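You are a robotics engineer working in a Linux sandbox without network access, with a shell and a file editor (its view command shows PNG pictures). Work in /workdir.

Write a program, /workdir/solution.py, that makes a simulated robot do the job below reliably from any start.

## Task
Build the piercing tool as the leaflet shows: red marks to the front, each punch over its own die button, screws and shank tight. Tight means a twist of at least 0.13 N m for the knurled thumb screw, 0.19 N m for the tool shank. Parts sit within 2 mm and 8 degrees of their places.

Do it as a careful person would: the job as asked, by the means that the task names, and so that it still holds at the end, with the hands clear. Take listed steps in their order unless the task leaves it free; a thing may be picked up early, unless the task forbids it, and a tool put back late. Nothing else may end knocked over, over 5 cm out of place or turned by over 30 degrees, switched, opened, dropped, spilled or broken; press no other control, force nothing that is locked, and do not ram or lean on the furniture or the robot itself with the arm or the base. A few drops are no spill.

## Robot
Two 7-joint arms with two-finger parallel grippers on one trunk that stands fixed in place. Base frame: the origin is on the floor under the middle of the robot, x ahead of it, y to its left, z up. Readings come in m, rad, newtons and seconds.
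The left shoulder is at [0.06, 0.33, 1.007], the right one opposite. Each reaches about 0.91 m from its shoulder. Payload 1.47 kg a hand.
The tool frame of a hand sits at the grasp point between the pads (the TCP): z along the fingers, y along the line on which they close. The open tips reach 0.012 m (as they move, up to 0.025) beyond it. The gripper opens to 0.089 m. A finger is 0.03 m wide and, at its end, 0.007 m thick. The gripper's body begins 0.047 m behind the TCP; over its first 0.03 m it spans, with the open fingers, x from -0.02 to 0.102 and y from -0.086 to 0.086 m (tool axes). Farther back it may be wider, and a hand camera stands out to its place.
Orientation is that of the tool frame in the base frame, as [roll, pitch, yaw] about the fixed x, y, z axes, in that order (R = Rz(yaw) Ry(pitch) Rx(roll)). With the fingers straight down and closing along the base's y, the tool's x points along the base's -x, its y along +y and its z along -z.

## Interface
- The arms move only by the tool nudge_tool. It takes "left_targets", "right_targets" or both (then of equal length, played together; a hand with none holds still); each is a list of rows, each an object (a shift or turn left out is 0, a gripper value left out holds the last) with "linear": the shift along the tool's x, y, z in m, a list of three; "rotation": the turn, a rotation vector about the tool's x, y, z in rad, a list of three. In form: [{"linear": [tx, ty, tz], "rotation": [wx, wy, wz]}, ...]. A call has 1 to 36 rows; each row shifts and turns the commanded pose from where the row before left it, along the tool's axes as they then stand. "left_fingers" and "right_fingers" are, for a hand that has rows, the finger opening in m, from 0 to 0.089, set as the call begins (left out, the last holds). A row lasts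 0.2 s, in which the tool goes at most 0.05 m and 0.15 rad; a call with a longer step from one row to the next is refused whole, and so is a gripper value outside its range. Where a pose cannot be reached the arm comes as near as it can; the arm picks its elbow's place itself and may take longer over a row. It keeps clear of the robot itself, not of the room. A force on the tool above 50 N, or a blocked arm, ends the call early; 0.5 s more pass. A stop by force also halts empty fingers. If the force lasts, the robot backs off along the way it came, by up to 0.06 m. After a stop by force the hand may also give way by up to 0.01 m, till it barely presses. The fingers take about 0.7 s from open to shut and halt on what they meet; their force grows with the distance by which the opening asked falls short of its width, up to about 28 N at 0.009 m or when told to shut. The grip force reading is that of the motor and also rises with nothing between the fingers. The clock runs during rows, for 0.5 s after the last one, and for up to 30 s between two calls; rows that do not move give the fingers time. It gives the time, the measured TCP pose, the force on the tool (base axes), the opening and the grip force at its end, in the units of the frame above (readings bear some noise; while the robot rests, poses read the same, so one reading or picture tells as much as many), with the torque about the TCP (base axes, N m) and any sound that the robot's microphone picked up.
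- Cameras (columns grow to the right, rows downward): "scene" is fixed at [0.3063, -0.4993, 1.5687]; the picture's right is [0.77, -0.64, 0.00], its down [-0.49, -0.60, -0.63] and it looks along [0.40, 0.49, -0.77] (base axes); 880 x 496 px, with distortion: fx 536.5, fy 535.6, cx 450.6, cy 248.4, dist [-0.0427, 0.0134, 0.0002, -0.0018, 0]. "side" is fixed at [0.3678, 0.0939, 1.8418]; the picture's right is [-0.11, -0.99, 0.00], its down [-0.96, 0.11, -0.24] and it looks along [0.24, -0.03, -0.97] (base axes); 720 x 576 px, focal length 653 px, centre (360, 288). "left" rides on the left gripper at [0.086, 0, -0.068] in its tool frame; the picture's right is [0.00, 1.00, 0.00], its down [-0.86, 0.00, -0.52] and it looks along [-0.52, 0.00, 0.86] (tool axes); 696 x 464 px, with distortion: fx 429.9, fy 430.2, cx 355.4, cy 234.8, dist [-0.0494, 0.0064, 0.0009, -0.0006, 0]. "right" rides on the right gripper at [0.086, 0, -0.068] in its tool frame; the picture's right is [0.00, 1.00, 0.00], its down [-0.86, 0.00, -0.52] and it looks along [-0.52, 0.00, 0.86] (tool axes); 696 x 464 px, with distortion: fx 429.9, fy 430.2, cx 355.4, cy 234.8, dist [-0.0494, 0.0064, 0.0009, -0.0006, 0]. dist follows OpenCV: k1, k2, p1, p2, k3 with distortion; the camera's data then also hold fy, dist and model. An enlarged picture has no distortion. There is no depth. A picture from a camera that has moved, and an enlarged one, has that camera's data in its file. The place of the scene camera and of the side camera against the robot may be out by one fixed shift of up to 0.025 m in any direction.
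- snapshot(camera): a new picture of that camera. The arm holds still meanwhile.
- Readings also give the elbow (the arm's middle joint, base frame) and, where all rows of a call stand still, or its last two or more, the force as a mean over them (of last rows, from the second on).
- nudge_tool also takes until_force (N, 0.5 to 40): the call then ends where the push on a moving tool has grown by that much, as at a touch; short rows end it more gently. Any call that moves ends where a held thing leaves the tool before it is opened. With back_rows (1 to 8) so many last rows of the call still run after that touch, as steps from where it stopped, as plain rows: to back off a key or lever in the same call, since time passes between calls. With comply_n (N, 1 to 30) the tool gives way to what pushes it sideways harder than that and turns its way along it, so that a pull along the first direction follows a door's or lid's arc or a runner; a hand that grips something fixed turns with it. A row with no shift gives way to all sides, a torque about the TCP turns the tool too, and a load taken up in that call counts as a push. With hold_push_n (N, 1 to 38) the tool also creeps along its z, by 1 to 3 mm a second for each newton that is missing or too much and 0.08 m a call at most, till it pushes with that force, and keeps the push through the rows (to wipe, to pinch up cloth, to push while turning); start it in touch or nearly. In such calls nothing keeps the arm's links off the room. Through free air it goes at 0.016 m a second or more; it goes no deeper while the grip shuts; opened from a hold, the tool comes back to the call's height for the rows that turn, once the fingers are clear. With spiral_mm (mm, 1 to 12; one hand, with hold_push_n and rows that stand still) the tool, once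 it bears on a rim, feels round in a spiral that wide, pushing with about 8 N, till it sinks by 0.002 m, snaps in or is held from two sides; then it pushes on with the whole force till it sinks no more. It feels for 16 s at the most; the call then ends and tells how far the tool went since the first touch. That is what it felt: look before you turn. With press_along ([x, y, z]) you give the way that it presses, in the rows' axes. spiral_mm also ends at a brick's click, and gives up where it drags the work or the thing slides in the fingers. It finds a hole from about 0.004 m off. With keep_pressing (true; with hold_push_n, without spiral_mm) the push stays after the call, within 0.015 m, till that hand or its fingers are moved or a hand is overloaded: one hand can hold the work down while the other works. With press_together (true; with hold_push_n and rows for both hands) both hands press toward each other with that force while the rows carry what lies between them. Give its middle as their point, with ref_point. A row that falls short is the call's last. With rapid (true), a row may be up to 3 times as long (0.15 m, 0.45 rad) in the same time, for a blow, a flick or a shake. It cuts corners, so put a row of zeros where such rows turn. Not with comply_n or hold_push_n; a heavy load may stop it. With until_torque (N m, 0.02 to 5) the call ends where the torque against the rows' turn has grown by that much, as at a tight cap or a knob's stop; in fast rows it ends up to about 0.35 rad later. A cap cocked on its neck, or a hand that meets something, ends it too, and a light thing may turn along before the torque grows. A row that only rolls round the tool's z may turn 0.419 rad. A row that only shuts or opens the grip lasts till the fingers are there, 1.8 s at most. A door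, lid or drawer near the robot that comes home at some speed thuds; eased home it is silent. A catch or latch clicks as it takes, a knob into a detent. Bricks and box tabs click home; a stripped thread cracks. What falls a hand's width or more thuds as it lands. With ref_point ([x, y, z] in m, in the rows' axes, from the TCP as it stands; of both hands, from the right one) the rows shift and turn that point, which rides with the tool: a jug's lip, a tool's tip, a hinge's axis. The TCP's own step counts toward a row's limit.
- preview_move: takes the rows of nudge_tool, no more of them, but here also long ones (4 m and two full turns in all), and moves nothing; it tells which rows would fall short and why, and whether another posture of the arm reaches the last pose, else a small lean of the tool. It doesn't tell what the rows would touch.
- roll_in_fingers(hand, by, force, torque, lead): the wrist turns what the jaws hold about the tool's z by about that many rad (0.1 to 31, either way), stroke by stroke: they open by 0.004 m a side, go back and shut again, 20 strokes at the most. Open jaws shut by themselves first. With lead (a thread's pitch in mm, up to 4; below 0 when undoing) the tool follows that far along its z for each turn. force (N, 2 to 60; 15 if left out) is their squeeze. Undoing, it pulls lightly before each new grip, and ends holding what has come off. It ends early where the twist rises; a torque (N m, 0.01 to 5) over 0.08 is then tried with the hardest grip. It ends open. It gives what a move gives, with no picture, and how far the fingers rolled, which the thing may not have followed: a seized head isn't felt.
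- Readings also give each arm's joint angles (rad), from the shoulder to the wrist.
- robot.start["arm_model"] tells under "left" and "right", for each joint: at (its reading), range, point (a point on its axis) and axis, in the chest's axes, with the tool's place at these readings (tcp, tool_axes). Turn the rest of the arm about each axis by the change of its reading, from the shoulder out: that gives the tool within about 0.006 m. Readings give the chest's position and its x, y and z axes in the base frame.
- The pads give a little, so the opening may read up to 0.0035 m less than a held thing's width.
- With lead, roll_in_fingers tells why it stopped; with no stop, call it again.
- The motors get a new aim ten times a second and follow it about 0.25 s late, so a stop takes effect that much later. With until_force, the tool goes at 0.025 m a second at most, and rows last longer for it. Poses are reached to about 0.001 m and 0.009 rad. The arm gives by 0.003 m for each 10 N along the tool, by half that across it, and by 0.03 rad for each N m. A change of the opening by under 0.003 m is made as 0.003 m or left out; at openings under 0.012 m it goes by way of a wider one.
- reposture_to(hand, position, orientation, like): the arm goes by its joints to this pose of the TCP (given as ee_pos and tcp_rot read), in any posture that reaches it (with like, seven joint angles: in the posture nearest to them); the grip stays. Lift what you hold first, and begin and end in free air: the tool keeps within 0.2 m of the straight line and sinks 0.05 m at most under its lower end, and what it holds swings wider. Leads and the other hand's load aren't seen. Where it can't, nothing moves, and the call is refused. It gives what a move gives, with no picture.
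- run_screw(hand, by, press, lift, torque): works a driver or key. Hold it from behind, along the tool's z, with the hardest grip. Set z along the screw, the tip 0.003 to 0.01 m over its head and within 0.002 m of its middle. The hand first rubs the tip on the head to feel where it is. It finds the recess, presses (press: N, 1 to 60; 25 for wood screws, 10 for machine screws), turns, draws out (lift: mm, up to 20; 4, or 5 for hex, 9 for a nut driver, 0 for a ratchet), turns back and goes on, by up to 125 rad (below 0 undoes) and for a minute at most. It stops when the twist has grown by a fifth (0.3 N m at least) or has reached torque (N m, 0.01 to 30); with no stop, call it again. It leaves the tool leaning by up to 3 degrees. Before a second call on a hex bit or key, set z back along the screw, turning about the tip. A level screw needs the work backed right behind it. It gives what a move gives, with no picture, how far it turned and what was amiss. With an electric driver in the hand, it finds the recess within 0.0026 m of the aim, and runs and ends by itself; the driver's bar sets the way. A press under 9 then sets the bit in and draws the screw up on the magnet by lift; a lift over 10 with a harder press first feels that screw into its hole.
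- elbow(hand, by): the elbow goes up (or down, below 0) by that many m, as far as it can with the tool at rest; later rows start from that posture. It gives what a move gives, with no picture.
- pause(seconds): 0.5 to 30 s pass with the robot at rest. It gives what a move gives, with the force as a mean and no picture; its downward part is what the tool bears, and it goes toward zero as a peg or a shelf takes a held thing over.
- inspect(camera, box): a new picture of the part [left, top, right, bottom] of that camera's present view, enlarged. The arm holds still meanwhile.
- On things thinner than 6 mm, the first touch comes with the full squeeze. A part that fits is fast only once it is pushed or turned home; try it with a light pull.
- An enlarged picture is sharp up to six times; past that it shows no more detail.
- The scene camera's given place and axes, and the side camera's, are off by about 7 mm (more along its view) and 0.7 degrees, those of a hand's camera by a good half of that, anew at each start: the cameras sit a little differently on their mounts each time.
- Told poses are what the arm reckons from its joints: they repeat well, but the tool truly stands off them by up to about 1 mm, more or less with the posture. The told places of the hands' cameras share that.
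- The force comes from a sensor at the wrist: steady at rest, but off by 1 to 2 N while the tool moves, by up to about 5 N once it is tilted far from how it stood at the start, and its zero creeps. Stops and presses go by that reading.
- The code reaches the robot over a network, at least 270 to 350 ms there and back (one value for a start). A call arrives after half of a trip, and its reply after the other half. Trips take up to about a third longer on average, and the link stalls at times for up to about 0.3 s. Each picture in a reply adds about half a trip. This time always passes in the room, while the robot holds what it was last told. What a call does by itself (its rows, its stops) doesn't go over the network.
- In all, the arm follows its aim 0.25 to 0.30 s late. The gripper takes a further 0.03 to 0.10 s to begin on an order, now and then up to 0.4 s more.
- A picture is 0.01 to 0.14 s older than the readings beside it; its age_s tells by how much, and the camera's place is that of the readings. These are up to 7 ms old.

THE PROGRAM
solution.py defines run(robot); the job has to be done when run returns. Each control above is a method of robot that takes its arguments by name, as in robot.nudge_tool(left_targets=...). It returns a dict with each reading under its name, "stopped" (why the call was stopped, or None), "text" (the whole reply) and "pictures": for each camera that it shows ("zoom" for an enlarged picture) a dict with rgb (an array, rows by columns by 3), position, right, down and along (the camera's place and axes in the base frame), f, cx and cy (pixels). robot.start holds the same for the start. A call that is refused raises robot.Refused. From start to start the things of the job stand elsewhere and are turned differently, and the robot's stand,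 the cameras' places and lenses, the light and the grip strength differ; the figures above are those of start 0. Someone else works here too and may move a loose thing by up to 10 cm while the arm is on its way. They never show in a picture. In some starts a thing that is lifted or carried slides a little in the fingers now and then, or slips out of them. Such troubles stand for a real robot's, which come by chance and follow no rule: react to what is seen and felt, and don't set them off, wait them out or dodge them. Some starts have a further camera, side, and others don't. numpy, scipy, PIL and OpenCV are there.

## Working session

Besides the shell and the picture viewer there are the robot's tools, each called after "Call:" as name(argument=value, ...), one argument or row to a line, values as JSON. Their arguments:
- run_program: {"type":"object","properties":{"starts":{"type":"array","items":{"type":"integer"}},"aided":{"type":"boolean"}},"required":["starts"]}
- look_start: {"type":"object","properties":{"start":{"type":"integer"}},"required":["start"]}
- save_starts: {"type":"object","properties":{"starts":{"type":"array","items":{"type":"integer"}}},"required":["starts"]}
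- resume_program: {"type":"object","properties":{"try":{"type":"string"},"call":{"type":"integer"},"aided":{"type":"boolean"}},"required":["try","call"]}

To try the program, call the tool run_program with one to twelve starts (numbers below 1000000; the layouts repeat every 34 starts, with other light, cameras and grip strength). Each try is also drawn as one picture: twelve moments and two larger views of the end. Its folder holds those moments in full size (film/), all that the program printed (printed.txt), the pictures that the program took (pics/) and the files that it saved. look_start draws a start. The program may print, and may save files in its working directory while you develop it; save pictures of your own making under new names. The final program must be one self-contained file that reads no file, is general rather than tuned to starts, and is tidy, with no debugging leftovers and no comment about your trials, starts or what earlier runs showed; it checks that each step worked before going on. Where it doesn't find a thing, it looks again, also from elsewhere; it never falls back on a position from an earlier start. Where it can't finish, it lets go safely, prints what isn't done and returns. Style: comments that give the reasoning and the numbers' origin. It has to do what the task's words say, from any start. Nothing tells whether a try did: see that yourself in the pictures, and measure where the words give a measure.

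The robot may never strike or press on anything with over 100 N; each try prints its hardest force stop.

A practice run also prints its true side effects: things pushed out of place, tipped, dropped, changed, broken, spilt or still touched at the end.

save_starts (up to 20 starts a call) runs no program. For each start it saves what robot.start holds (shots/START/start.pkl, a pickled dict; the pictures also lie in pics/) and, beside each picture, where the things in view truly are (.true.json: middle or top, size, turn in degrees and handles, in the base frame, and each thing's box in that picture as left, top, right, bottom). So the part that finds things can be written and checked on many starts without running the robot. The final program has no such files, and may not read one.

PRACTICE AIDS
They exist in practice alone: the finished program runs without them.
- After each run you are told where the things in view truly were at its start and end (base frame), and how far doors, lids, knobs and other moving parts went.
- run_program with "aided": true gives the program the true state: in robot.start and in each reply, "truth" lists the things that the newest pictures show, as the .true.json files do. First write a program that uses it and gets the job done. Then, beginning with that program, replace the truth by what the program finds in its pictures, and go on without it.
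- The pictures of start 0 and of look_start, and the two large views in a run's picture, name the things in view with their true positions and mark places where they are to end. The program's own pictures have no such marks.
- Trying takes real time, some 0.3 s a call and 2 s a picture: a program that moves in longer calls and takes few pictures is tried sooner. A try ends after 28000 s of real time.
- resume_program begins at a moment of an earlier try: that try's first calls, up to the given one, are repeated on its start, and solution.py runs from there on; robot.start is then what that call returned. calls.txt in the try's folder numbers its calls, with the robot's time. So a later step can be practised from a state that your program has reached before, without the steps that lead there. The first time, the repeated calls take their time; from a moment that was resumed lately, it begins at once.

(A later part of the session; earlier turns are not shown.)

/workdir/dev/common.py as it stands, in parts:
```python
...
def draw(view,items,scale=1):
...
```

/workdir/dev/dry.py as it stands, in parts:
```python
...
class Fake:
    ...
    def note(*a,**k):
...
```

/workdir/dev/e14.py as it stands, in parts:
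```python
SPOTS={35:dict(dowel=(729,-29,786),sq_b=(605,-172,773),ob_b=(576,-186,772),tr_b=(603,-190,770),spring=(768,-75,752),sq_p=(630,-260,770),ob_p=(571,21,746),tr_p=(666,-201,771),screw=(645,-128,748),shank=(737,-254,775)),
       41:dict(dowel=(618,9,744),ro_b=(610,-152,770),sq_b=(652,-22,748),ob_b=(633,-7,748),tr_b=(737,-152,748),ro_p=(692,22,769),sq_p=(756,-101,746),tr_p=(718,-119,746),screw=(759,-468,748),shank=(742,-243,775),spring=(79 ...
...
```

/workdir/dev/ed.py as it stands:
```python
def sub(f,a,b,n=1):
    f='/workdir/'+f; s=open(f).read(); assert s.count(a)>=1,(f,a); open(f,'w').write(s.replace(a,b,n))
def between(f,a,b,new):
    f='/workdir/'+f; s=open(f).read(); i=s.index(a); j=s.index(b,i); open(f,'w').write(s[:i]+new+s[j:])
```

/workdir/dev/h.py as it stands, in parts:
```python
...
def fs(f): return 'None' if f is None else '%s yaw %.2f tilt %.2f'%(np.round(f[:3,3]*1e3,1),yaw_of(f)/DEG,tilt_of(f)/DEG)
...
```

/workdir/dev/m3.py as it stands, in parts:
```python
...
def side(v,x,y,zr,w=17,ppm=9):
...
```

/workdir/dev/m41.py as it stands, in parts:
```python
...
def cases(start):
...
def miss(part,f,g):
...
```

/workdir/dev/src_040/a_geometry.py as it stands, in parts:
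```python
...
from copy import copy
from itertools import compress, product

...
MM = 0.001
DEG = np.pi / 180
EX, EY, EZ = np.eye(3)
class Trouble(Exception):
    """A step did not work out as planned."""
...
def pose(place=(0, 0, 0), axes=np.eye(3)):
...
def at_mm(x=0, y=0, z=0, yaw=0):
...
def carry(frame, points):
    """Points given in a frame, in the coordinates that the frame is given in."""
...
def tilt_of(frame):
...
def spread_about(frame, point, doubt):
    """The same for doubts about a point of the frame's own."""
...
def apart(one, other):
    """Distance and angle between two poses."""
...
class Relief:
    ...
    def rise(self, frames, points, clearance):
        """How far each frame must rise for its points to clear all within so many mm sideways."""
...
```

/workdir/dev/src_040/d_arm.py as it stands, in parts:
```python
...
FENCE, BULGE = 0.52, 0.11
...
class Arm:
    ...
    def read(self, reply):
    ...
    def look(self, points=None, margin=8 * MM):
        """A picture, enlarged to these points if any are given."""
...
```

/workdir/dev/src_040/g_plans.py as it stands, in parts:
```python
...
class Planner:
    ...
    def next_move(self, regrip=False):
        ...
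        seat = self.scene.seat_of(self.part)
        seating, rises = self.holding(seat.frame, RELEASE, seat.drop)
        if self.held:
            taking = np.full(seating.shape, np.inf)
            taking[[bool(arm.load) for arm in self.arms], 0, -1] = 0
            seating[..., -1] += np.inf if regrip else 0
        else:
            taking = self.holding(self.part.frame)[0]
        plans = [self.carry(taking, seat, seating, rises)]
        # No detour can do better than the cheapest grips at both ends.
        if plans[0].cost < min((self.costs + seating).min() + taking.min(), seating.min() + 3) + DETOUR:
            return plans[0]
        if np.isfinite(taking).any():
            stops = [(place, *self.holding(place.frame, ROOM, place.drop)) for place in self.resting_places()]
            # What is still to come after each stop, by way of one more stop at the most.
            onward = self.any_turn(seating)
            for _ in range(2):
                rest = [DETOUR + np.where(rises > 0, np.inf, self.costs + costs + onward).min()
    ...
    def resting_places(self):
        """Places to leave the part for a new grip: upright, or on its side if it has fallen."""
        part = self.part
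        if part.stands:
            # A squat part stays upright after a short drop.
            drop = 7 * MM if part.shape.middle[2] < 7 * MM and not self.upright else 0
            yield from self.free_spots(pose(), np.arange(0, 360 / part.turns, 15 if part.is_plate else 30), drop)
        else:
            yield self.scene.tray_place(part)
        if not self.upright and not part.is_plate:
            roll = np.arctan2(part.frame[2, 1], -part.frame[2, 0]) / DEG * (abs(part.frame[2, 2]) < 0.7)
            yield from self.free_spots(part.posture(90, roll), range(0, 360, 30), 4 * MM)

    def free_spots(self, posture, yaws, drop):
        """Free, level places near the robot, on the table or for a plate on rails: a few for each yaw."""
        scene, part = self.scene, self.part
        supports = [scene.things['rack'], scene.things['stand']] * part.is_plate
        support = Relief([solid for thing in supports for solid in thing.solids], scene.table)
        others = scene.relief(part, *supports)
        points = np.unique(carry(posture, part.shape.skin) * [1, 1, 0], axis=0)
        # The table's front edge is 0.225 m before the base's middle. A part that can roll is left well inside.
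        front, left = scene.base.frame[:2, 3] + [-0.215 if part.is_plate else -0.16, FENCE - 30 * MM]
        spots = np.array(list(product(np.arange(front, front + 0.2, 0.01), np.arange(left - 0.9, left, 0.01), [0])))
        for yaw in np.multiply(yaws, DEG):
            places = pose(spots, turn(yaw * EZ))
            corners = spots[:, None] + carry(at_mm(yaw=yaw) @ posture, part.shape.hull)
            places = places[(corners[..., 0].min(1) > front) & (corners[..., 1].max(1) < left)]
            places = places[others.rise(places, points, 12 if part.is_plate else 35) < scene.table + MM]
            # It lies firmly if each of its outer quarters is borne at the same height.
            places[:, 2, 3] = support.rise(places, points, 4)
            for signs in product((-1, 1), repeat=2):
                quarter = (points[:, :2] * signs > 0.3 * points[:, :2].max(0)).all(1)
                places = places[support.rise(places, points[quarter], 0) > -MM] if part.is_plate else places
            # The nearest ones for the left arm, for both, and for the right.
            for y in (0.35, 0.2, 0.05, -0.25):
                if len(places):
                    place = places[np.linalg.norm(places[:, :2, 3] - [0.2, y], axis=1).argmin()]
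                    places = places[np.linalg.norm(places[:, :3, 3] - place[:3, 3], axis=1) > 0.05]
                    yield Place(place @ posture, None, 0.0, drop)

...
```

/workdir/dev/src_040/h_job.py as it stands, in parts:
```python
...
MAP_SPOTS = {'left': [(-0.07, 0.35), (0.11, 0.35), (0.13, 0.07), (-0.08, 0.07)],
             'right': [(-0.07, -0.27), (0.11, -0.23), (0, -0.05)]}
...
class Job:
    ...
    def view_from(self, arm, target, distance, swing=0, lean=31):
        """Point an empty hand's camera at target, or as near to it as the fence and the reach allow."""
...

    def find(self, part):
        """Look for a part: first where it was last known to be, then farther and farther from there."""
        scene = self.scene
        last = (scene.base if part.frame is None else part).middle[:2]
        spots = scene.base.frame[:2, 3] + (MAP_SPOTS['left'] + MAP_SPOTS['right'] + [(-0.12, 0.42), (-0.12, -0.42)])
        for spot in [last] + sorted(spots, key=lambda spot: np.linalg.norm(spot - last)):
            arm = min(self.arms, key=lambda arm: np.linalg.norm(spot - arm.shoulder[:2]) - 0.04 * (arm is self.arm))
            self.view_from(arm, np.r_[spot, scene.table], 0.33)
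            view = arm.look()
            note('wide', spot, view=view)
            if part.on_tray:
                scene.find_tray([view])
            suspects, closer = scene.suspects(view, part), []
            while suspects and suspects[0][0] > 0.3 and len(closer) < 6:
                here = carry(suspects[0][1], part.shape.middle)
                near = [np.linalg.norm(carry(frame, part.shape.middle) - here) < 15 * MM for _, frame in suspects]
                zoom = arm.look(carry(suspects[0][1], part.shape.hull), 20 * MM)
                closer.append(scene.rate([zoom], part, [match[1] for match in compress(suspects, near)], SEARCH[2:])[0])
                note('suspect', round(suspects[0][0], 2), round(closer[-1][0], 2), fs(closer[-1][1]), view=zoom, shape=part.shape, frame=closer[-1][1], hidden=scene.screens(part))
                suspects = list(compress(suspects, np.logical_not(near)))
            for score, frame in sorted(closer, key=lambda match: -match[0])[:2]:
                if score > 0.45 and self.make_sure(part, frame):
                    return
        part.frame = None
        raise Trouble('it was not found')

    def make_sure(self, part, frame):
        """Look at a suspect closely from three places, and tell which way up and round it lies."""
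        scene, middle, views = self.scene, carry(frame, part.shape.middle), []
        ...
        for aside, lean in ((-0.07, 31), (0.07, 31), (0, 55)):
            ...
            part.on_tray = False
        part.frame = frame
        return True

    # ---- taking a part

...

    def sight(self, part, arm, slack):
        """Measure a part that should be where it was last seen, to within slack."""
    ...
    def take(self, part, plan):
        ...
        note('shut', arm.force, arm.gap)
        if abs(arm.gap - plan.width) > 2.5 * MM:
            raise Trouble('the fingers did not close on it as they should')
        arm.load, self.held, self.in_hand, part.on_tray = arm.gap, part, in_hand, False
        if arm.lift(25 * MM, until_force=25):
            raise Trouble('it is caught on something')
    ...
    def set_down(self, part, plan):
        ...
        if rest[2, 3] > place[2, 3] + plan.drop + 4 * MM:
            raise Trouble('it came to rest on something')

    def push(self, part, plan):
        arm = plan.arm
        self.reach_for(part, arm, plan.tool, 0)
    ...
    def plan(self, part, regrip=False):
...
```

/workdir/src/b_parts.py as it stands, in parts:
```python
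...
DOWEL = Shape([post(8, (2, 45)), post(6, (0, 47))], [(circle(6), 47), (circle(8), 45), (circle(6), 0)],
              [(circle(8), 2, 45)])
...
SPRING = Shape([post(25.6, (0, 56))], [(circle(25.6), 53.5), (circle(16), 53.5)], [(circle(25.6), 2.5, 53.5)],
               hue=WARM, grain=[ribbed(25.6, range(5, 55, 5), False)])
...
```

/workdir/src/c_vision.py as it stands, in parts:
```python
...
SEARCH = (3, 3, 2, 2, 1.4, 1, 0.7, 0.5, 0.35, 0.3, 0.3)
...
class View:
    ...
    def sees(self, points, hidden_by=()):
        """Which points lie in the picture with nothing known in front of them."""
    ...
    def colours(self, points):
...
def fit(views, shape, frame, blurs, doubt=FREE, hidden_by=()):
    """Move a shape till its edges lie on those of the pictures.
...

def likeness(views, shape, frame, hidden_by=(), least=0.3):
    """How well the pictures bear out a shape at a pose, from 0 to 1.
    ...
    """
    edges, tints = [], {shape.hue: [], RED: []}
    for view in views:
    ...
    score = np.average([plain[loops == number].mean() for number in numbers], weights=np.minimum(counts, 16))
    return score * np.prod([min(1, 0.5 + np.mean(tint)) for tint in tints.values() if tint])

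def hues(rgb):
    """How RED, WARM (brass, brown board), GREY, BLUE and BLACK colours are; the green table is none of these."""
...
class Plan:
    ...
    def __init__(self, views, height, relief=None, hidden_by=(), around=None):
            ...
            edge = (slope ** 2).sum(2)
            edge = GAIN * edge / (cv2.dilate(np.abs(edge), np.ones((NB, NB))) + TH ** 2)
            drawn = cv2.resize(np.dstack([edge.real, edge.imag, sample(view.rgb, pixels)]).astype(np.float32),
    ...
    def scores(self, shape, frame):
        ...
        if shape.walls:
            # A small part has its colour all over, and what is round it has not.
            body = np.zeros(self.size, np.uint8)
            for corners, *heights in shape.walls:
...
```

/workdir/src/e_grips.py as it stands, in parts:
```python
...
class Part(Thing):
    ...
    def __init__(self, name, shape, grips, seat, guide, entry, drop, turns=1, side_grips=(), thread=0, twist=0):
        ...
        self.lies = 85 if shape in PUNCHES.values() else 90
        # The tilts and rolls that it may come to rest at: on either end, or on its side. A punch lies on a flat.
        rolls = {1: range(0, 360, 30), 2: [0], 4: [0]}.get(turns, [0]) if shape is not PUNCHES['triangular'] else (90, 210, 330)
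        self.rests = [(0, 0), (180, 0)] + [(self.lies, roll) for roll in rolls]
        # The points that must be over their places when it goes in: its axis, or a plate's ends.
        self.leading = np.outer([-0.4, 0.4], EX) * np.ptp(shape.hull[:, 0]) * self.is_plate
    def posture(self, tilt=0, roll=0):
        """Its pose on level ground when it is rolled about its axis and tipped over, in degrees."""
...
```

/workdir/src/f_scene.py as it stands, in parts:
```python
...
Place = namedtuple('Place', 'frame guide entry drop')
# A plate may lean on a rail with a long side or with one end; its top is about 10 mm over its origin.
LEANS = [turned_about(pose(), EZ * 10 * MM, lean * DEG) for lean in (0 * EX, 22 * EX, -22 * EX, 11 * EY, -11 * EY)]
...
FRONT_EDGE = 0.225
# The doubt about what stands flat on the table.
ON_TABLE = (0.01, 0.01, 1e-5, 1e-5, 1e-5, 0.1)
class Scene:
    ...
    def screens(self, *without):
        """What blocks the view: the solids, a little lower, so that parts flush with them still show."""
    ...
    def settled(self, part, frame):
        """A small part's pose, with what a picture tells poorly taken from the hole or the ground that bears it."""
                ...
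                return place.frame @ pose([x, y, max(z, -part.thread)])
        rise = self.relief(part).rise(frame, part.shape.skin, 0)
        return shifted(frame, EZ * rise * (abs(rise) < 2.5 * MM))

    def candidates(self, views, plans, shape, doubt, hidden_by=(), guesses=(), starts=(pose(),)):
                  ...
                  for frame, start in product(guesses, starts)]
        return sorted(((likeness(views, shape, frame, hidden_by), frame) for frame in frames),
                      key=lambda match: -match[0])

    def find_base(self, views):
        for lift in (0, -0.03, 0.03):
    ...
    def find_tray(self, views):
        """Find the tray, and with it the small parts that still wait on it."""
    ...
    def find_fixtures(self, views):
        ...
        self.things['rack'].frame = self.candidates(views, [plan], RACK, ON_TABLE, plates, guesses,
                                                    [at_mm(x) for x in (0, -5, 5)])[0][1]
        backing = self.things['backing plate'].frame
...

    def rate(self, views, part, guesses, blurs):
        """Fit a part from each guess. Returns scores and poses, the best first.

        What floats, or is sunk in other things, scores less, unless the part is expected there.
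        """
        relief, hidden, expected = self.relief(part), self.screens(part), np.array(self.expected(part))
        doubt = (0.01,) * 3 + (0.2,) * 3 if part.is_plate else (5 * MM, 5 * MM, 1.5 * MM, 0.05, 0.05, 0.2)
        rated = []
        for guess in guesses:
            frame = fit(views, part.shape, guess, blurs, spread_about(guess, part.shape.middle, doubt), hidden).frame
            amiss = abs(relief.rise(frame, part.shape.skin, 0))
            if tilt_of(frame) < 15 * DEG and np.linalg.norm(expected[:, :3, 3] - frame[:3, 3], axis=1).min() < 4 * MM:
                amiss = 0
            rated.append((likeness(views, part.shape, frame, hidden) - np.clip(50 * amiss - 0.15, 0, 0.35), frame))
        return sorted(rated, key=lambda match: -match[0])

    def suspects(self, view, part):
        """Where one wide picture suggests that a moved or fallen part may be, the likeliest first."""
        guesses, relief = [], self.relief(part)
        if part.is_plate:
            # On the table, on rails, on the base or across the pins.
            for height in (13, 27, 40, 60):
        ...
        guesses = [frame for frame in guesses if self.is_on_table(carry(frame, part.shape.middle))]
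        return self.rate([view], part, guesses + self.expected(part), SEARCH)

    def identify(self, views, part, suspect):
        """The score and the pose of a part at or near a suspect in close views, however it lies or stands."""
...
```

```bash
cd /workdir; python3 - <<'E'
exec(open('/workdir/dev/ed.py').read())
f='src/c_vision.py'
sub(f,"edge = GAIN * edge / (cv2.dilate(np.abs(edge), np.ones((NB, NB))) + TH ** 2)","edge = edge / (np.abs(edge) + 0.09 ** 2)")
E
cat > dev/m43.py <<'E'
exec(open('/workdir/dev/m41.py').read())
for key,sc,part,f,w,zooms in cases(int(sys.argv[1])):
    row=[]
    for v in [w]+zooms:
        pts=carry(f,part.shape.face); row.append(hues(v.colours(pts))[v.sees(pts,v.fingers+sc.screens(part)),part.shape.hue].mean())
    print(key,np.array(row))
E
export OMP_NUM_THREADS=1; python3 dev/m43.py 35 > /tmp/a35.txt 2>&1 & python3 dev/m43.py 41; wait; cat /tmp/a35.txt; cat dev/m36.py
```

```text
dowel [1.   0.99 1.   1.  ]
ro_b [1.   1.   0.99 1.  ]
sq_b [0.8 1.  1.  1. ]
ob_b [1.   0.96 1.   1.  ]
tr_b [0.96 0.95 1.   0.97]
ro_p [1. 1. 1. 1.]
sq_p [0.97 1.   1.   0.98]
tr_p [0.93 0.77 0.86 0.9 ]
screw [0.92 0.73 0.87 0.96]
shank [1. 1. 1. 1.]
spring [1.   0.97 0.96 0.88]
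sq_b [0.8  1.   1.   0.66]
ob_b [1.   0.94 0.97 1.  ]
tr_b [0.49 0.98 0.94 0.97]
spring [1.   0.99 0.99 0.98]
sq_p [0.95 0.92 1.   0.96]
ob_p [1. 1. 1. 1.]
tr_p [0.76 0.72 0.95 0.97]
screw [0.71 0.72 0.85 0.77]
shank [1. 1. 1. 1.]
exec(open('/workdir/dev/common.py').read())
def truth_of(n):
    T={}
    for f in glob.glob('/workdir/shots/%d/pics/*.true.json'%(n%34)):
        d=json.load(open(f))
        for t in (d['things'] if isinstance(d,dict) else d): T[t['name']]=t
    return T
def replay(run):
    first,S=survey_views(run); sc=Scene(); views=[]; bases=[]
    for name,(wide,close) in S.items():
        if name=='right':
            first[-1].mount=close[0].mount; shift_to_pads(first[-1]); sc.find_base(first[-1:])
        for v in wide: shift_to_pads(v)
        sc.base.frame=calibrate(close+wide[-1:],sc.base.frame); bases.append(sc.base.frame); views+=wide
    sc.base.frame=changed(bases[0],difference(*bases)/2); sc.table=sc.base.frame[2,3]-BASE_HEIGHT*MM
    return sc,views
if __name__=='__main__':
  for run in sys.argv[1:]:
    t=time.time(); sc,views=replay(run); n=int(run.split('start')[1]); T=truth_of(n)
    sc.find_plates(views,[p for p in sc.parts if p.is_plate]); sc.find_tray(views); sc.find_fixtures(views)
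    print(run,'%.0fs'%(time.time()-t))
    for th in sc.things.values():
        if th.name in TRAY_PLACES and th.name!='round punch' or th.name in ('base','tray','stand'): continue
        tr=T.get(th.name) or T.get('round piercing punch' if th.name=='round punch' else '')
        print('  ',th.name,fs(th.frame) if th.frame is not None else None, '' if tr is None or th.frame is None else 'd %s yaw %.1f true tilt %s'%(np.round((th.middle-tr['centre'])*1e3,1),wrap(yaw_of(th.frame)/DEG-tr['yaw'],360),tr['tilt']))
    print('   packing on rack',ds(sc.things['rack'].frame,sc.things['packing plate'].frame),'backing on stand',ds(sc.things['stand'].frame,sc.things['backing plate'].frame))
    ims=[]
    for i,v in enumerate(views):
        cv2.imwrite('v/s%d.png'%i,draw(v,[(th.shape,th.frame,sc.solids(th)) for th in sc.things.values() if th.frame is not None])); ims.append('v/s%d.png'%i)
    os.system('python3 dev/mont.py v/s_%d.png 3 660 '%n+' '.join(ims))
```

```bash
cd /workdir; python3 - <<'E'
exec(open('/workdir/dev/ed.py').read())
f='src/c_vision.py'
between(f,"def likeness(","    edges, tints =",'''def likeness(views, shape, frame, hidden_by=(), least=0.3, lenience=0.5):
    """How well the pictures bear out a shape at a pose, from 0 to 1.

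    Every loop counts alike, since the plates differ only in some of their holes. A marked
    plate must show red at its mark. least: the share of the edges that must be in sight.
    lenience: the share of the face that may have another colour than its own.
    """
''')
sub(f,"min(1, 0.5 + np.mean(tint))","min(1, lenience + np.mean(tint))")
sub(f,"            # A small part has its colour all over, and what is round it has not.\n","            # A small part has its colour all over, and what is round it has not; but much else is grey.\n")
f='src/e_grips.py'
between(f,"        # The tilts and rolls that it may","        # The points that must be over",'''        # The tilts and rolls that it may come to rest at: on either end, unless these are alike, or
        # on its side. A button may lie any way round; a punch lies on a flat.
        rolls = range(0, 360, 30) if shape.lines else (90, 210, 330) if turns == 1 else [0]
        self.rests = [(0, 0)] + [(180, 0)] * (shape not in (DOWEL, SPRING)) + [(self.lies, roll) for roll in rolls]
        # Spots where it seemed to be, but the fingers met nothing.
        self.ghosts = []
''')
f='src/f_scene.py'
between(f,"    def rate(self","    def suspects(",'''    def rate(self, views, part, guesses, blurs):
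        """Fit a part from each guess. Returns scores and poses, the best first.

        What floats, or is sunk in other things, scores less, unless the part is expected there.
        So does what is partly out of the pictures, or where the part was felt for in vain.
        """
        relief, hidden, expected = self.relief(part), self.screens(part), np.array(self.expected(part))
        doubt = (0.01,) * 3 + (0.2,) * 3 if part.is_plate else (5 * MM, 5 * MM, 1.5 * MM, 0.05, 0.05, 0.2)
        rated = []
        for guess in guesses:
            frame = fit(views, part.shape, guess, blurs, spread_about(guess, part.shape.middle, doubt), hidden).frame
            amiss = abs(relief.rise(frame, part.shape.skin, 0))
            if tilt_of(frame) < 15 * DEG and np.linalg.norm(expected[:, :3, 3] - frame[:3, 3], axis=1).min() < 4 * MM:
                amiss = 0
            score = likeness(views, part.shape, frame, hidden, lenience=0.5 if part.is_plate else 0.15)
            score *= min(1, 0.15 + np.mean([view.sees(carry(frame, part.shape.face)) for view in views]))
            ghosts = sum(np.linalg.norm(carry(frame, part.shape.middle) - spot) < 10 * MM for spot in part.ghosts)
            rated.append(Match(score - np.clip(50 * amiss - 0.15, 0, 0.35) - 0.12 * ghosts, frame))
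        return sorted(rated, key=lambda match: -match.score)

''')
between(f,"        return self.rate([view], part, guesses + self.expected(part), SEARCH)","    def identify(",'''        spots = []
        for score, frame in self.rate([view], part, guesses + self.expected(part), SEARCH):
            middle = carry(frame, part.shape.middle)
            if score > 0.25 and all(np.linalg.norm(middle - spot) > 25 * MM for spot in spots):
                spots.append(middle)
                yield frame

''')
sub(f,"# A plate may lean on a rail","Match = namedtuple('Match', 'score frame')\n# A plate may lean on a rail")
between(f,"        return sorted(((likeness(views, shape, frame, hidden_by), frame)","    def find_base",'''        return sorted((Match(likeness(views, shape, frame, hidden_by), frame) for frame in frames),
                      key=lambda match: -match.score)

''')
sub(f,"[at_mm(x) for x in (0, -5, 5)])[0][1]","[at_mm(x) for x in (0, -5, 5)])[0].frame")
f='src/g_plans.py'
sub(f,"part.posture(90, roll)","part.posture(part.lies, roll)")
sub(f,"""        # The table's front edge is 0.225 m before the base's middle. A part that can roll is left well inside.
        front, left = scene.base.frame[:2, 3] + [-0.215 if part.is_plate else -0.16, FENCE - 30 * MM]
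""","""        # A part that can roll is left well inside the table's edge.
        front, left = scene.base.frame[:2, 3] + [(10 if part.is_plate else 65) * MM - FRONT_EDGE, FENCE - 30 * MM]
""")
sub(f,"""        plans = [self.carry(taking, seat, seating, rises)]
""","""        # Only a button's top shows well how it is turned, so it is stood up and looked at first.
        plans = [self.carry(taking, seat, seating + (np.inf if self.part.unread else 0), rises)]
""")
f='src/e_grips.py'
sub(f,"        self.ghosts = []\n","        self.ghosts = []\n        self.unread = False\n")
f='src/h_job.py'
between(f,"    def find(self, part):","    # ---- taking a part",'''    def nearer_arm(self, spot):
        return min(self.arms, key=lambda arm: np.linalg.norm(spot[:2] - arm.shoulder[:2]) - 0.04 * (arm is self.arm))

    def find(self, part):
        """Look for a part: first where it was last known to be, then farther and farther from there."""
        scene, best = self.scene, Match(0.4, None)
        last = (scene.base if part.frame is None else part).middle[:2]
        spots = scene.base.frame[:2, 3] + (MAP_SPOTS['left'] + MAP_SPOTS['right'] + [(-0.12, 0.42), (-0.12, -0.42)])
        for count, spot in enumerate([last] + sorted(spots, key=lambda spot: np.linalg.norm(spot - last))):
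            for suspect in self.scan(part, spot):
                with suppress(Trouble):
                    best = max(best, self.make_sure(part, suspect), key=lambda match: match.score)
                if best.score > 0.65:
                    break
            # The longer the search, the less is asked of a find.
            if best.frame is not None and best.score > 0.55 - 0.03 * count:
                break
        if best.frame is None:
            part.frame = None
            raise Trouble('it was not found')
        frame = best.frame if part.is_plate else scene.settled(part, best.frame)
        note('found', round(best.score, 2), fs(frame))
        part.on_tray = part.on_tray and part.frame is not None and apart(frame, part.frame)[0] < 4 * MM
        part.fallen |= tilt_of(frame) > 30 * DEG
        part.frame, part.unread = frame, bool(part.shape.lines) and tilt_of(frame) > 30 * DEG

    def scan(self, part, spot):
        """Look down on a spot, and enlarge what may be the part. Returns the two likeliest poses at the most."""
        scene, arm, closer = self.scene, self.nearer_arm(spot), []
        self.view_from(arm, np.r_[spot, scene.table], 0.33)
        view = arm.look()
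        note('wide', spot, view=view)
        if part.on_tray:
            scene.find_tray([view])
        for suspect in islice(scene.suspects(view, part), 6):
            zoom = arm.look(carry(suspect, part.shape.hull), 25 * MM)
            closer.append(scene.identify([zoom], part, suspect))
            note('suspect', round(closer[-1][0], 2), fs(closer[-1][1]), view=zoom, shape=part.shape, frame=closer[-1][1], hidden=scene.screens(part))
            if closer[-1].score > 0.78:
                break
        return [frame for score, frame in sorted(closer, key=lambda match: -match.score)[:2] if score > 0.42]

    def make_sure(self, part, suspect):
        """Look at a suspect closely from three places, to tell which way up and round it lies."""
        middle, views = carry(suspect, part.shape.middle), []
        arm = self.nearer_arm(middle)
        for aside, lean in ((-0.06, 31), (0.06, 31), (0, 55)):
            self.view_from(arm, middle + aside * EY, 0.25 if part.is_plate else 0.2, 0, lean)
            views.append(arm.look(carry(suspect, part.shape.hull), 18 * MM))
        match = self.scene.identify(views, part, suspect)
        for view in views: note('sure', round(match.score, 2), fs(match.frame), view=view, shape=part.shape, frame=match.frame, hidden=self.scene.screens(part))
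        return match

''')
sub(f,"""        if abs(arm.gap - plan.width) > 2.5 * MM:
            raise Trouble('the fingers did not close on it as they should')
        arm.load, self.held""","""        if abs(arm.gap - plan.width) > 2.5 * MM:
            part.ghosts += [part.middle] * (arm.gap < 3 * MM)
            raise Trouble('the fingers did not close on it as they should')
        arm.load, self.held""")
sub(f,"""            raise Trouble('it came to rest on something')
""","""            raise Trouble('it came to rest on something')
        if part.fallen:
            self.find(part)
""")
sub('src/a_geometry.py',"from itertools import compress, product","from itertools import islice, product")
E
grep -n "compress\|make_sure\|suspects(" src/*.py dev/dry.py; cat dev/dry.py dev/dryall.sh
```

```text
src/f_scene.py:173:    def suspects(self, view, part):
src/h_job.py:127:                    best = max(best, self.make_sure(part, suspect), key=lambda match: match.score)
src/h_job.py:150:        for suspect in islice(scene.suspects(view, part), 6):
src/h_job.py:158:    def make_sure(self, part, suspect):
"""Kinematic dry run of the whole job on the true layouts: no vision, arm by least joint motion."""
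exec(open('/workdir/dev/common.py').read())
def truth(s):
    T={}
    for f in glob.glob(f'/workdir/shots/{s}/pics/*.true.json'):
        for t in json.load(open(f))['things']: T.setdefault(t['name'],t)
    return T
def true_scene(sc,s):
    T=truth(s); b=T['round die button']; L=pickle.load(open('/workdir/dev/layouts.pkl','rb'))[s]
    sc.table=0.7392; sc.base.frame=pose([0.7107,np.round((L['base'][1,3]-0.03)*20)/20+0.03,0.7612],turn(-EZ*np.pi/2)); sc.things['leaflet'].frame=L['leaflet']
    tray=pose(b['centre'],turn(EZ*b['yaw']*DEG))@at_mm(75,109,0); tray[2,3]=0.7632; sc.things['tray'].frame=tray
    for p in sc.parts:
        if not p.is_plate: p.frame=sc.tray_place(p).frame
    lev=lambda t,z: pose([*t['centre'][:2],z],turn(EZ*t['yaw']*DEG))
    sc.things['rack'].frame=lev(T['packing plate'],sc.table)@at_mm(y=128); sc.things['stand'].frame=lev(T['backing plate'],sc.table)
    for p in sc.parts:
        if p.is_plate:
            t=T[p.name]; rel=sc.relief(); best=None
            for a in range(0,360,5):
                f=pose(np.array(t['centre'])-EZ*0.0008,turn(t['tilt']*DEG*turn(a*DEG*EZ)@EX)@turn(EZ*t['yaw']*DEG))@pose(-p.shape.middle)
                r=rel.rise(f,p.shape.skin,0)
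                if best is None or r<best[0]: best=r,f
            p.frame=best[1]
class Fake:
    Refused=KeyError
    def __init__(s,start): s.start=start; s.q={}; s.cmd={}; s.gap={'left':OPEN,'right':OPEN}; s.n=0; s.t=0; s.ymax=np.zeros(2); s.calls={}; s.bad=[]; s.width=0
    def bind(s,job):
        s.job=job; s.arm={a.name:a for a in job.arms}
        for a in job.arms: s.q[a.name]=a.joints; s.cmd[a.name]=a.kinematics(a.joints)[0]
    def reply(s,k,dt):
        s.n+=1; s.t+=dt+0.9; s.calls[k]=s.calls.get(k,0)+1; r={'stopped':None}
        for h,a in s.arm.items():
            t=a.kinematics(s.q[h])[0]
            r.update({h+'_ee_pos':t[:3,3],h+'_tcp_rot':Rotation.from_matrix(t[:3,:3]).as_euler('xyz'),h+'_wrist_force':np.zeros(3),h+'_ft_torque':np.zeros(3),h+'_finger_gap':s.gap[h],h+'_joint angles':s.q[h]})
        return r
    def ik(s,h,goal,shares,q=None,damp=1e-3):
        a=s.arm[h]; q=s.q[h] if q is None else q
        for share in shares:
            t,J,p=a.kinematics(q); m=np.r_[goal[:3,3]-t[:3,3],turn_vector(goal[:3,:3]@t[:3,:3].T)]
            q=np.clip(q+share*J.T@np.linalg.solve(J@J.T+damp*np.eye(6),m),*a.ranges)
        s.q[h]=q
        if p[3:5,1].max()>max(s.ymax.max()+0.002,a.fence-0.10) and s.n>4: s.bad.append((s.n,'y',sys._getframe(1).f_code.co_name,[f.name for f in traceback.extract_stack()[-6:-3]]))
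        s.ymax=np.maximum(s.ymax,p[3:5,1]); return np.abs(m).max()
    def nudge_tool(s,**k):
        h='left' if 'left_targets' in k else 'right'; rows=k[h+'_targets']
        if h+'_fingers' in k: s.gap[h]=k[h+'_fingers'] or s.width*(s.gap[h]<0.08)
        for r in rows:
            assert np.linalg.norm(r['linear'])<=0.05 and np.linalg.norm(r['rotation'])<=0.15,r
            s.cmd[h]=s.cmd[h]@pose(r['linear'],turn(r['rotation'])); m=s.ik(h,s.cmd[h],(0.2,0.4,0.7,1,1,1),damp=5e-4)
        m=s.ik(h,s.cmd[h],(1,)*8)
        if m>1e-3: s.bad.append((s.n,h,round(m,4)))
        return s.reply('nudge',0.2*len(rows))
    def elbow(s,hand,by):
        a=s.arm[hand]; z=lambda q:a.kinematics(q)[2][3,2]
        for _ in range(200):
            q=s.q[hand]; n=np.linalg.svd(a.kinematics(q)[1])[2][-1]*0.03; best=max((q+n,q-n),key=z)
            if z(best)<z(q)+1e-4: break
            s.ik(hand,s.cmd[hand],(1,1),best)
        return s.reply('elbow',0.5)
    def reposture_to(s,hand,position,orientation,like):
        s.cmd[hand]=pose(position,Rotation.from_euler('xyz',orientation).as_matrix()); s.ik(hand,s.cmd[hand],(0.3,)*6+(1,)*6,np.array(like,float))
        return s.reply('reposture',4)
def dry(s,verbose=False):
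    t0=time.time()
    ref=load_job('runs/028_start1',33)
    r=Fake(pickle.load(open(f'/workdir/shots/{s}/start.pkl','rb'))); job=Job(r); r.bind(job); sc=job.scene; true_scene(sc,s)
    for a in job.arms: a.read(r.reply('x',0)); a.aim=a.tool; a.straighten(); a.fence=sc.base.frame[1,3]+FENCE
    out=[]
    def note(*a,**k):
        if a[0] in('no route','TROUBLE') or verbose and a[0] in sc.things or a[0] in sc.things and (float(a[1].split()[1 if 'PUSH' in a[1] else 0])>6): out.append(' '.join(map(str,a))[:150])
    globals()['note']=note
    job.sight=lambda *a:None; job.line_up=lambda part,plan:plan.place.frame; job.measure_held=lambda *a:None; job.locate=lambda part,*a:part.frame
    Arm.look=lambda *a,**k:None
    take=job.take
    def take2(part,plan): r.width=plan.width; take(part,plan)
    job.take=take2
    def find(part):
        arm=min(job.arms,key=lambda arm:np.linalg.norm(part.middle-arm.shoulder)-0.04*(arm is job.arm))
        job.view_from(arm,np.r_[part.middle[:2],sc.table],0.33)
        for aside,lean in ((-0.07,31),(0.07,31),(0,55)): job.view_from(arm,part.middle+aside*EY,0.25 if part.is_plate else 0.2,0,lean)
    job.find=find
    def tighten(part):
        seat=shifted(sc.seat_of(part).frame,-EZ*part.thread); st=Planner(job.arms,sc,part).stroke(seat); arm=st.arm; part.frame=seat
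        job.reach_for(part,arm,st.tool,st.width+2*ROOM); q0=arm.joints
        for k in range(12):
            for a,b in ((0,st.angle),(st.angle,0)): arm.follow([pose(seat[:3,3],turn(-x*EZ)@seat[:3,:3])@st.tool for x in a+(b-a)*eased(st.angle/0.145)])
        if verbose: out.append('stroke %s %.0f %s %s'%(arm.name,st.angle/DEG,q0,arm.joints))
        job.withdraw(arm,0.03)
    job.tighten=tighten
    def square_up(part):
        arm,tool=Planner(job.arms,sc,part).touch(); was=job.arm.aim; job.travel(arm,part.frame@tool,0.025); arm.move(part.frame@tool); arm.lift(0.02)
        if verbose: out.append('touch %s %s'%(arm.name,np.round(apart(was,arm.aim)[1]/DEG)))
    job.square_up=square_up
    for part in sc.parts:
        if FIND: find(part)
        if not job.fit_part(part): break
        if FIND: find(part)
    job.stand_clear()
    print(s,'done' if all(p.done for p in sc.parts) else 'FAILED','t %.0f'%r.t,r.calls,'ymax',r.ymax-job.left.fence,r.bad[-2:],'cpu %.0f'%(time.time()-t0)); print(*['    '+o for o in out[:40 if verbose else 12]],sep='\n',flush=True)
FIND='find' in sys.argv
if __name__=='__main__':
    for s in sys.argv[1:]:
        if s.isdigit(): dry(int(s),'v' in sys.argv)
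#!/bin/bash
# usage: dryall.sh [options]; dry runs on all seen layouts, two at a time
cd /workdir; export OMP_NUM_THREADS=1 OPENBLAS_NUM_THREADS=1
python3 dev/dry.py 0 2 4 6 8 10 12 14 16 "$@" > /tmp/dryA.txt 2>&1 &
python3 dev/dry.py 1 3 5 7 9 11 13 15 "$@" > /tmp/dryB.txt 2>&1; wait
cat /tmp/dryA.txt /tmp/dryB.txt | grep -v "^[a-z ]*: " | uniq
```

```bash
cd /workdir; python3 - <<'E'
exec(open('/workdir/dev/ed.py').read())
sub('src/e_grips.py',"        self.unread = False\n","")
sub('src/g_plans.py',"""        plans = [self.carry(taking, seat, seating + (np.inf if self.part.unread else 0), rises)]
""","""        unread = self.part.shape.lines and not self.upright
        plans = [self.carry(taking, seat, seating + (np.inf if unread else 0), rises)]
""")
sub('src/h_job.py',"        part.frame, part.unread = frame, bool(part.shape.lines) and tilt_of(frame) > 30 * DEG\n","        part.frame = frame\n")
E
cat > dev/m44.py <<'E'
exec(open('/workdir/dev/m41.py').read())
start=int(sys.argv[1]); others=np.array(list(SPOTS[start].values()))*MM
for key,sc,part,f,w,zooms in cases(start):
    t=time.time(); S=list(islice(sc.suspects(w,part),12)); t1=time.time()-t
    hit=[i for i,g in enumerate(S) if miss(part,f,g)[0]<20]
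    if not hit: print(key,'not suspected'); continue
    false=sum(np.linalg.norm(others-carry(g,part.shape.middle),axis=1).min()>0.03 for g in S[:hit[0]])
    m1=sc.identify(zooms[2:],part,S[hit[0]]); m2=sc.identify(zooms,part,m1.frame)
    print('%-7s rank %d (false %d) of %d'%(key,hit[0],false,len(S)),'%.2f %.2f'%(m1.score,m2.score),np.round(miss(part,f,m1.frame),1),np.round(miss(part,f,m2.frame),1),'%.0f %.0fs'%(t1,time.time()-t),flush=True)
    cv2.imwrite('v/z%d_%s.png'%(start,key),draw(zooms[2],[(part.shape,m2.frame,sc.screens(part))]))
E
export OMP_NUM_THREADS=1; python3 dev/m44.py 35 > /tmp/a35.txt 2>&1 & python3 dev/m44.py 41; wait; cat /tmp/a35.txt; python3 dev/mont.py v/t.png 3 520 v/z{35,41}_{spring,shank,screw}.png
```

```text
dowel   rank 1 (false 1) of 12 0.55 0.61 [1.2 0.8] [0.3 0.3] 5 7s
ro_b    rank 4 (false 2) of 11 0.82 0.79 [0.5 0.7] [0.1 0.5] 5 14s
sq_b    rank 1 (false 0) of 11 0.86 0.87 [1.  1.2] [0.  0.3] 4 16s
ob_b    rank 0 (false 0) of 1 0.87 0.84 [0.5 0.7] [0.3 0.1] 5 14s
tr_b    rank 0 (false 0) of 9 0.84 0.82 [0.9 0.2] [0.4 1.1] 4 13s
ro_p    rank 0 (false 0) of 12 0.71 0.72 [1. 4.] [1.2 3.8] 5 8s
sq_p    rank 0 (false 0) of 12 0.85 0.81 [0.6 0.4] [0.  0.3] 5 7s
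tr_p    rank 0 (false 0) of 7 0.79 0.76 [1.7 1.2] [0.8 0.5] 5 9s
screw   rank 0 (false 0) of 7 0.78 0.75 [0.6 0.7] [0.1 0.1] 5 7s
shank   rank 0 (false 0) of 10 0.83 0.79 [0.2 1.5] [0.  0.1] 5 7s
spring  rank 1 (false 1) of 2 0.49 0.57 [ 4.4 10.8] [ 1.4 12.8] 4 6s
sq_b    rank 5 (false 2) of 7 0.69 0.79 [0.8 3.3] [1.  0.4] 5 14s
ob_b    rank 0 (false 0) of 2 0.86 0.84 [1.1 3.7] [1.2 2.8] 4 13s
tr_b    rank 3 (false 0) of 7 0.88 0.81 [  0.7 178.4] [0.1 0.1] 5 15s
spring  rank 3 (false 3) of 4 0.52 0.51 [20.3 89.8] [20.6 90. ] 5 7s
sq_p    rank 0 (false 0) of 11 0.79 0.77 [0.3 0. ] [0.5 0.2] 5 7s
ob_p    rank 0 (false 0) of 2 0.80 0.81 [1.3 0.3] [0.3 0.5] 6 9s
tr_p    rank 0 (false 0) of 8 0.85 0.78 [0.3 1.9] [0.7 0.7] 6 10s
screw not suspected
shank   rank 7 (false 2) of 9 0.51 0.67 [1.5 1.1] [0.2 0.4] 5 7s[ WARN:0@0.131] global loadsave.cpp:275 findDecoder imread_('v/z35_screw.png'): can't open/read file: check file path/integrity
Traceback (most recent call last):
  File "/workdir/dev/mont.py", line 12, in <module>
    mont(sys.argv[4:],sys.argv[1],int(sys.argv[2]),int(sys.argv[3]) or None)
    ~~~~^^^^^^^^^^^^^^^^^^^^^^^^^^^^^^^^^^^^^^^^^^^^^^^^^^^^^^^^^^^^^^^^^^^^
  File "/workdir/dev/mont.py", line 4, in mont
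    if w: ims=[cv2.resize(i,(w,int(i.shape[0]*w/i.shape[1])),interpolation=cv2.INTER_AREA) for i in ims]
                                   ^^^^^^^
AttributeError: 'NoneType' object has no attribute 'shape'
```

View /workdir/v/t.png

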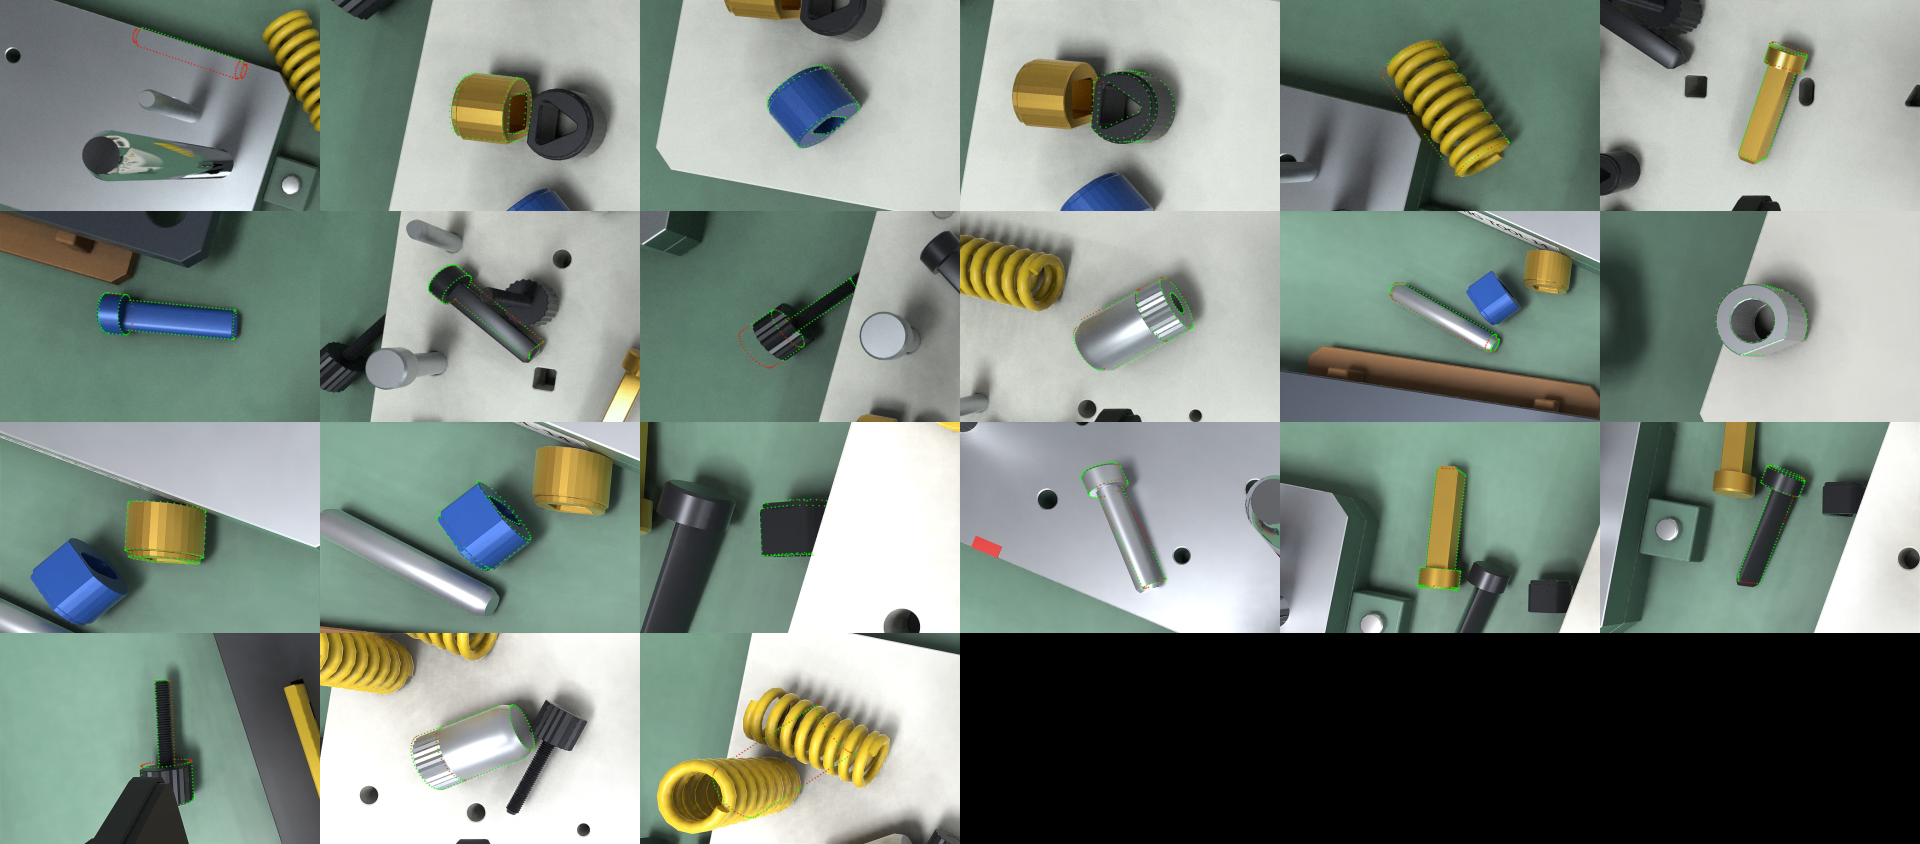

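```bash
cd /workdir; python3 - <<'E'
exec(open('/workdir/dev/ed.py').read())
f='src/f_scene.py'
sub(f,"            amiss = abs(relief.rise(frame, part.shape.skin, 0))\n","            amiss = abs(relief.rise(NUDGES @ frame, part.shape.skin, 0)).min()\n")
sub(f,"        rise = self.relief(part).rise(frame, part.shape.skin, 0)\n","        rise = self.relief(part).rise(NUDGES @ frame, part.shape.skin, 0).min()\n")
sub(f,"# The doubt about what stands flat","# What lies against a wall may seem to be in it, by less than one of these shifts.\nNUDGES = pose(3 * MM * np.array([EX, -EX, EY, -EY]))\n# The doubt about what stands flat")
E
export OMP_NUM_THREADS=1; python3 dev/m44.py 35 spring screw shank sq_b > /tmp/a35.txt 2>&1 & python3 dev/m44.py 41 spring; wait; cat /tmp/a35.txt; python3 dev/mont.py v/t.png 3 520 $(ls v/z{35,41}_{spring,shank,screw}.png)
```

```text
spring  rank 1 (false 1) of 2 0.49 0.57 [ 4.4 10.8] [ 1.4 12.8] 4 6s
sq_b    rank 5 (false 2) of 7 0.69 0.79 [0.8 3.3] [1.  0.4] 4 13s
spring  rank 3 (false 2) of 5 0.81 0.68 [3.3 4.2] [3.7 4.1] 5 7s
screw   rank 0 (false 0) of 8 0.69 0.67 [2.5 2.2] [2.3 1.3] 4 6s
shank   rank 7 (false 2) of 11 0.51 0.67 [1.5 1.1] [0.2 0.4] 5 6s
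```

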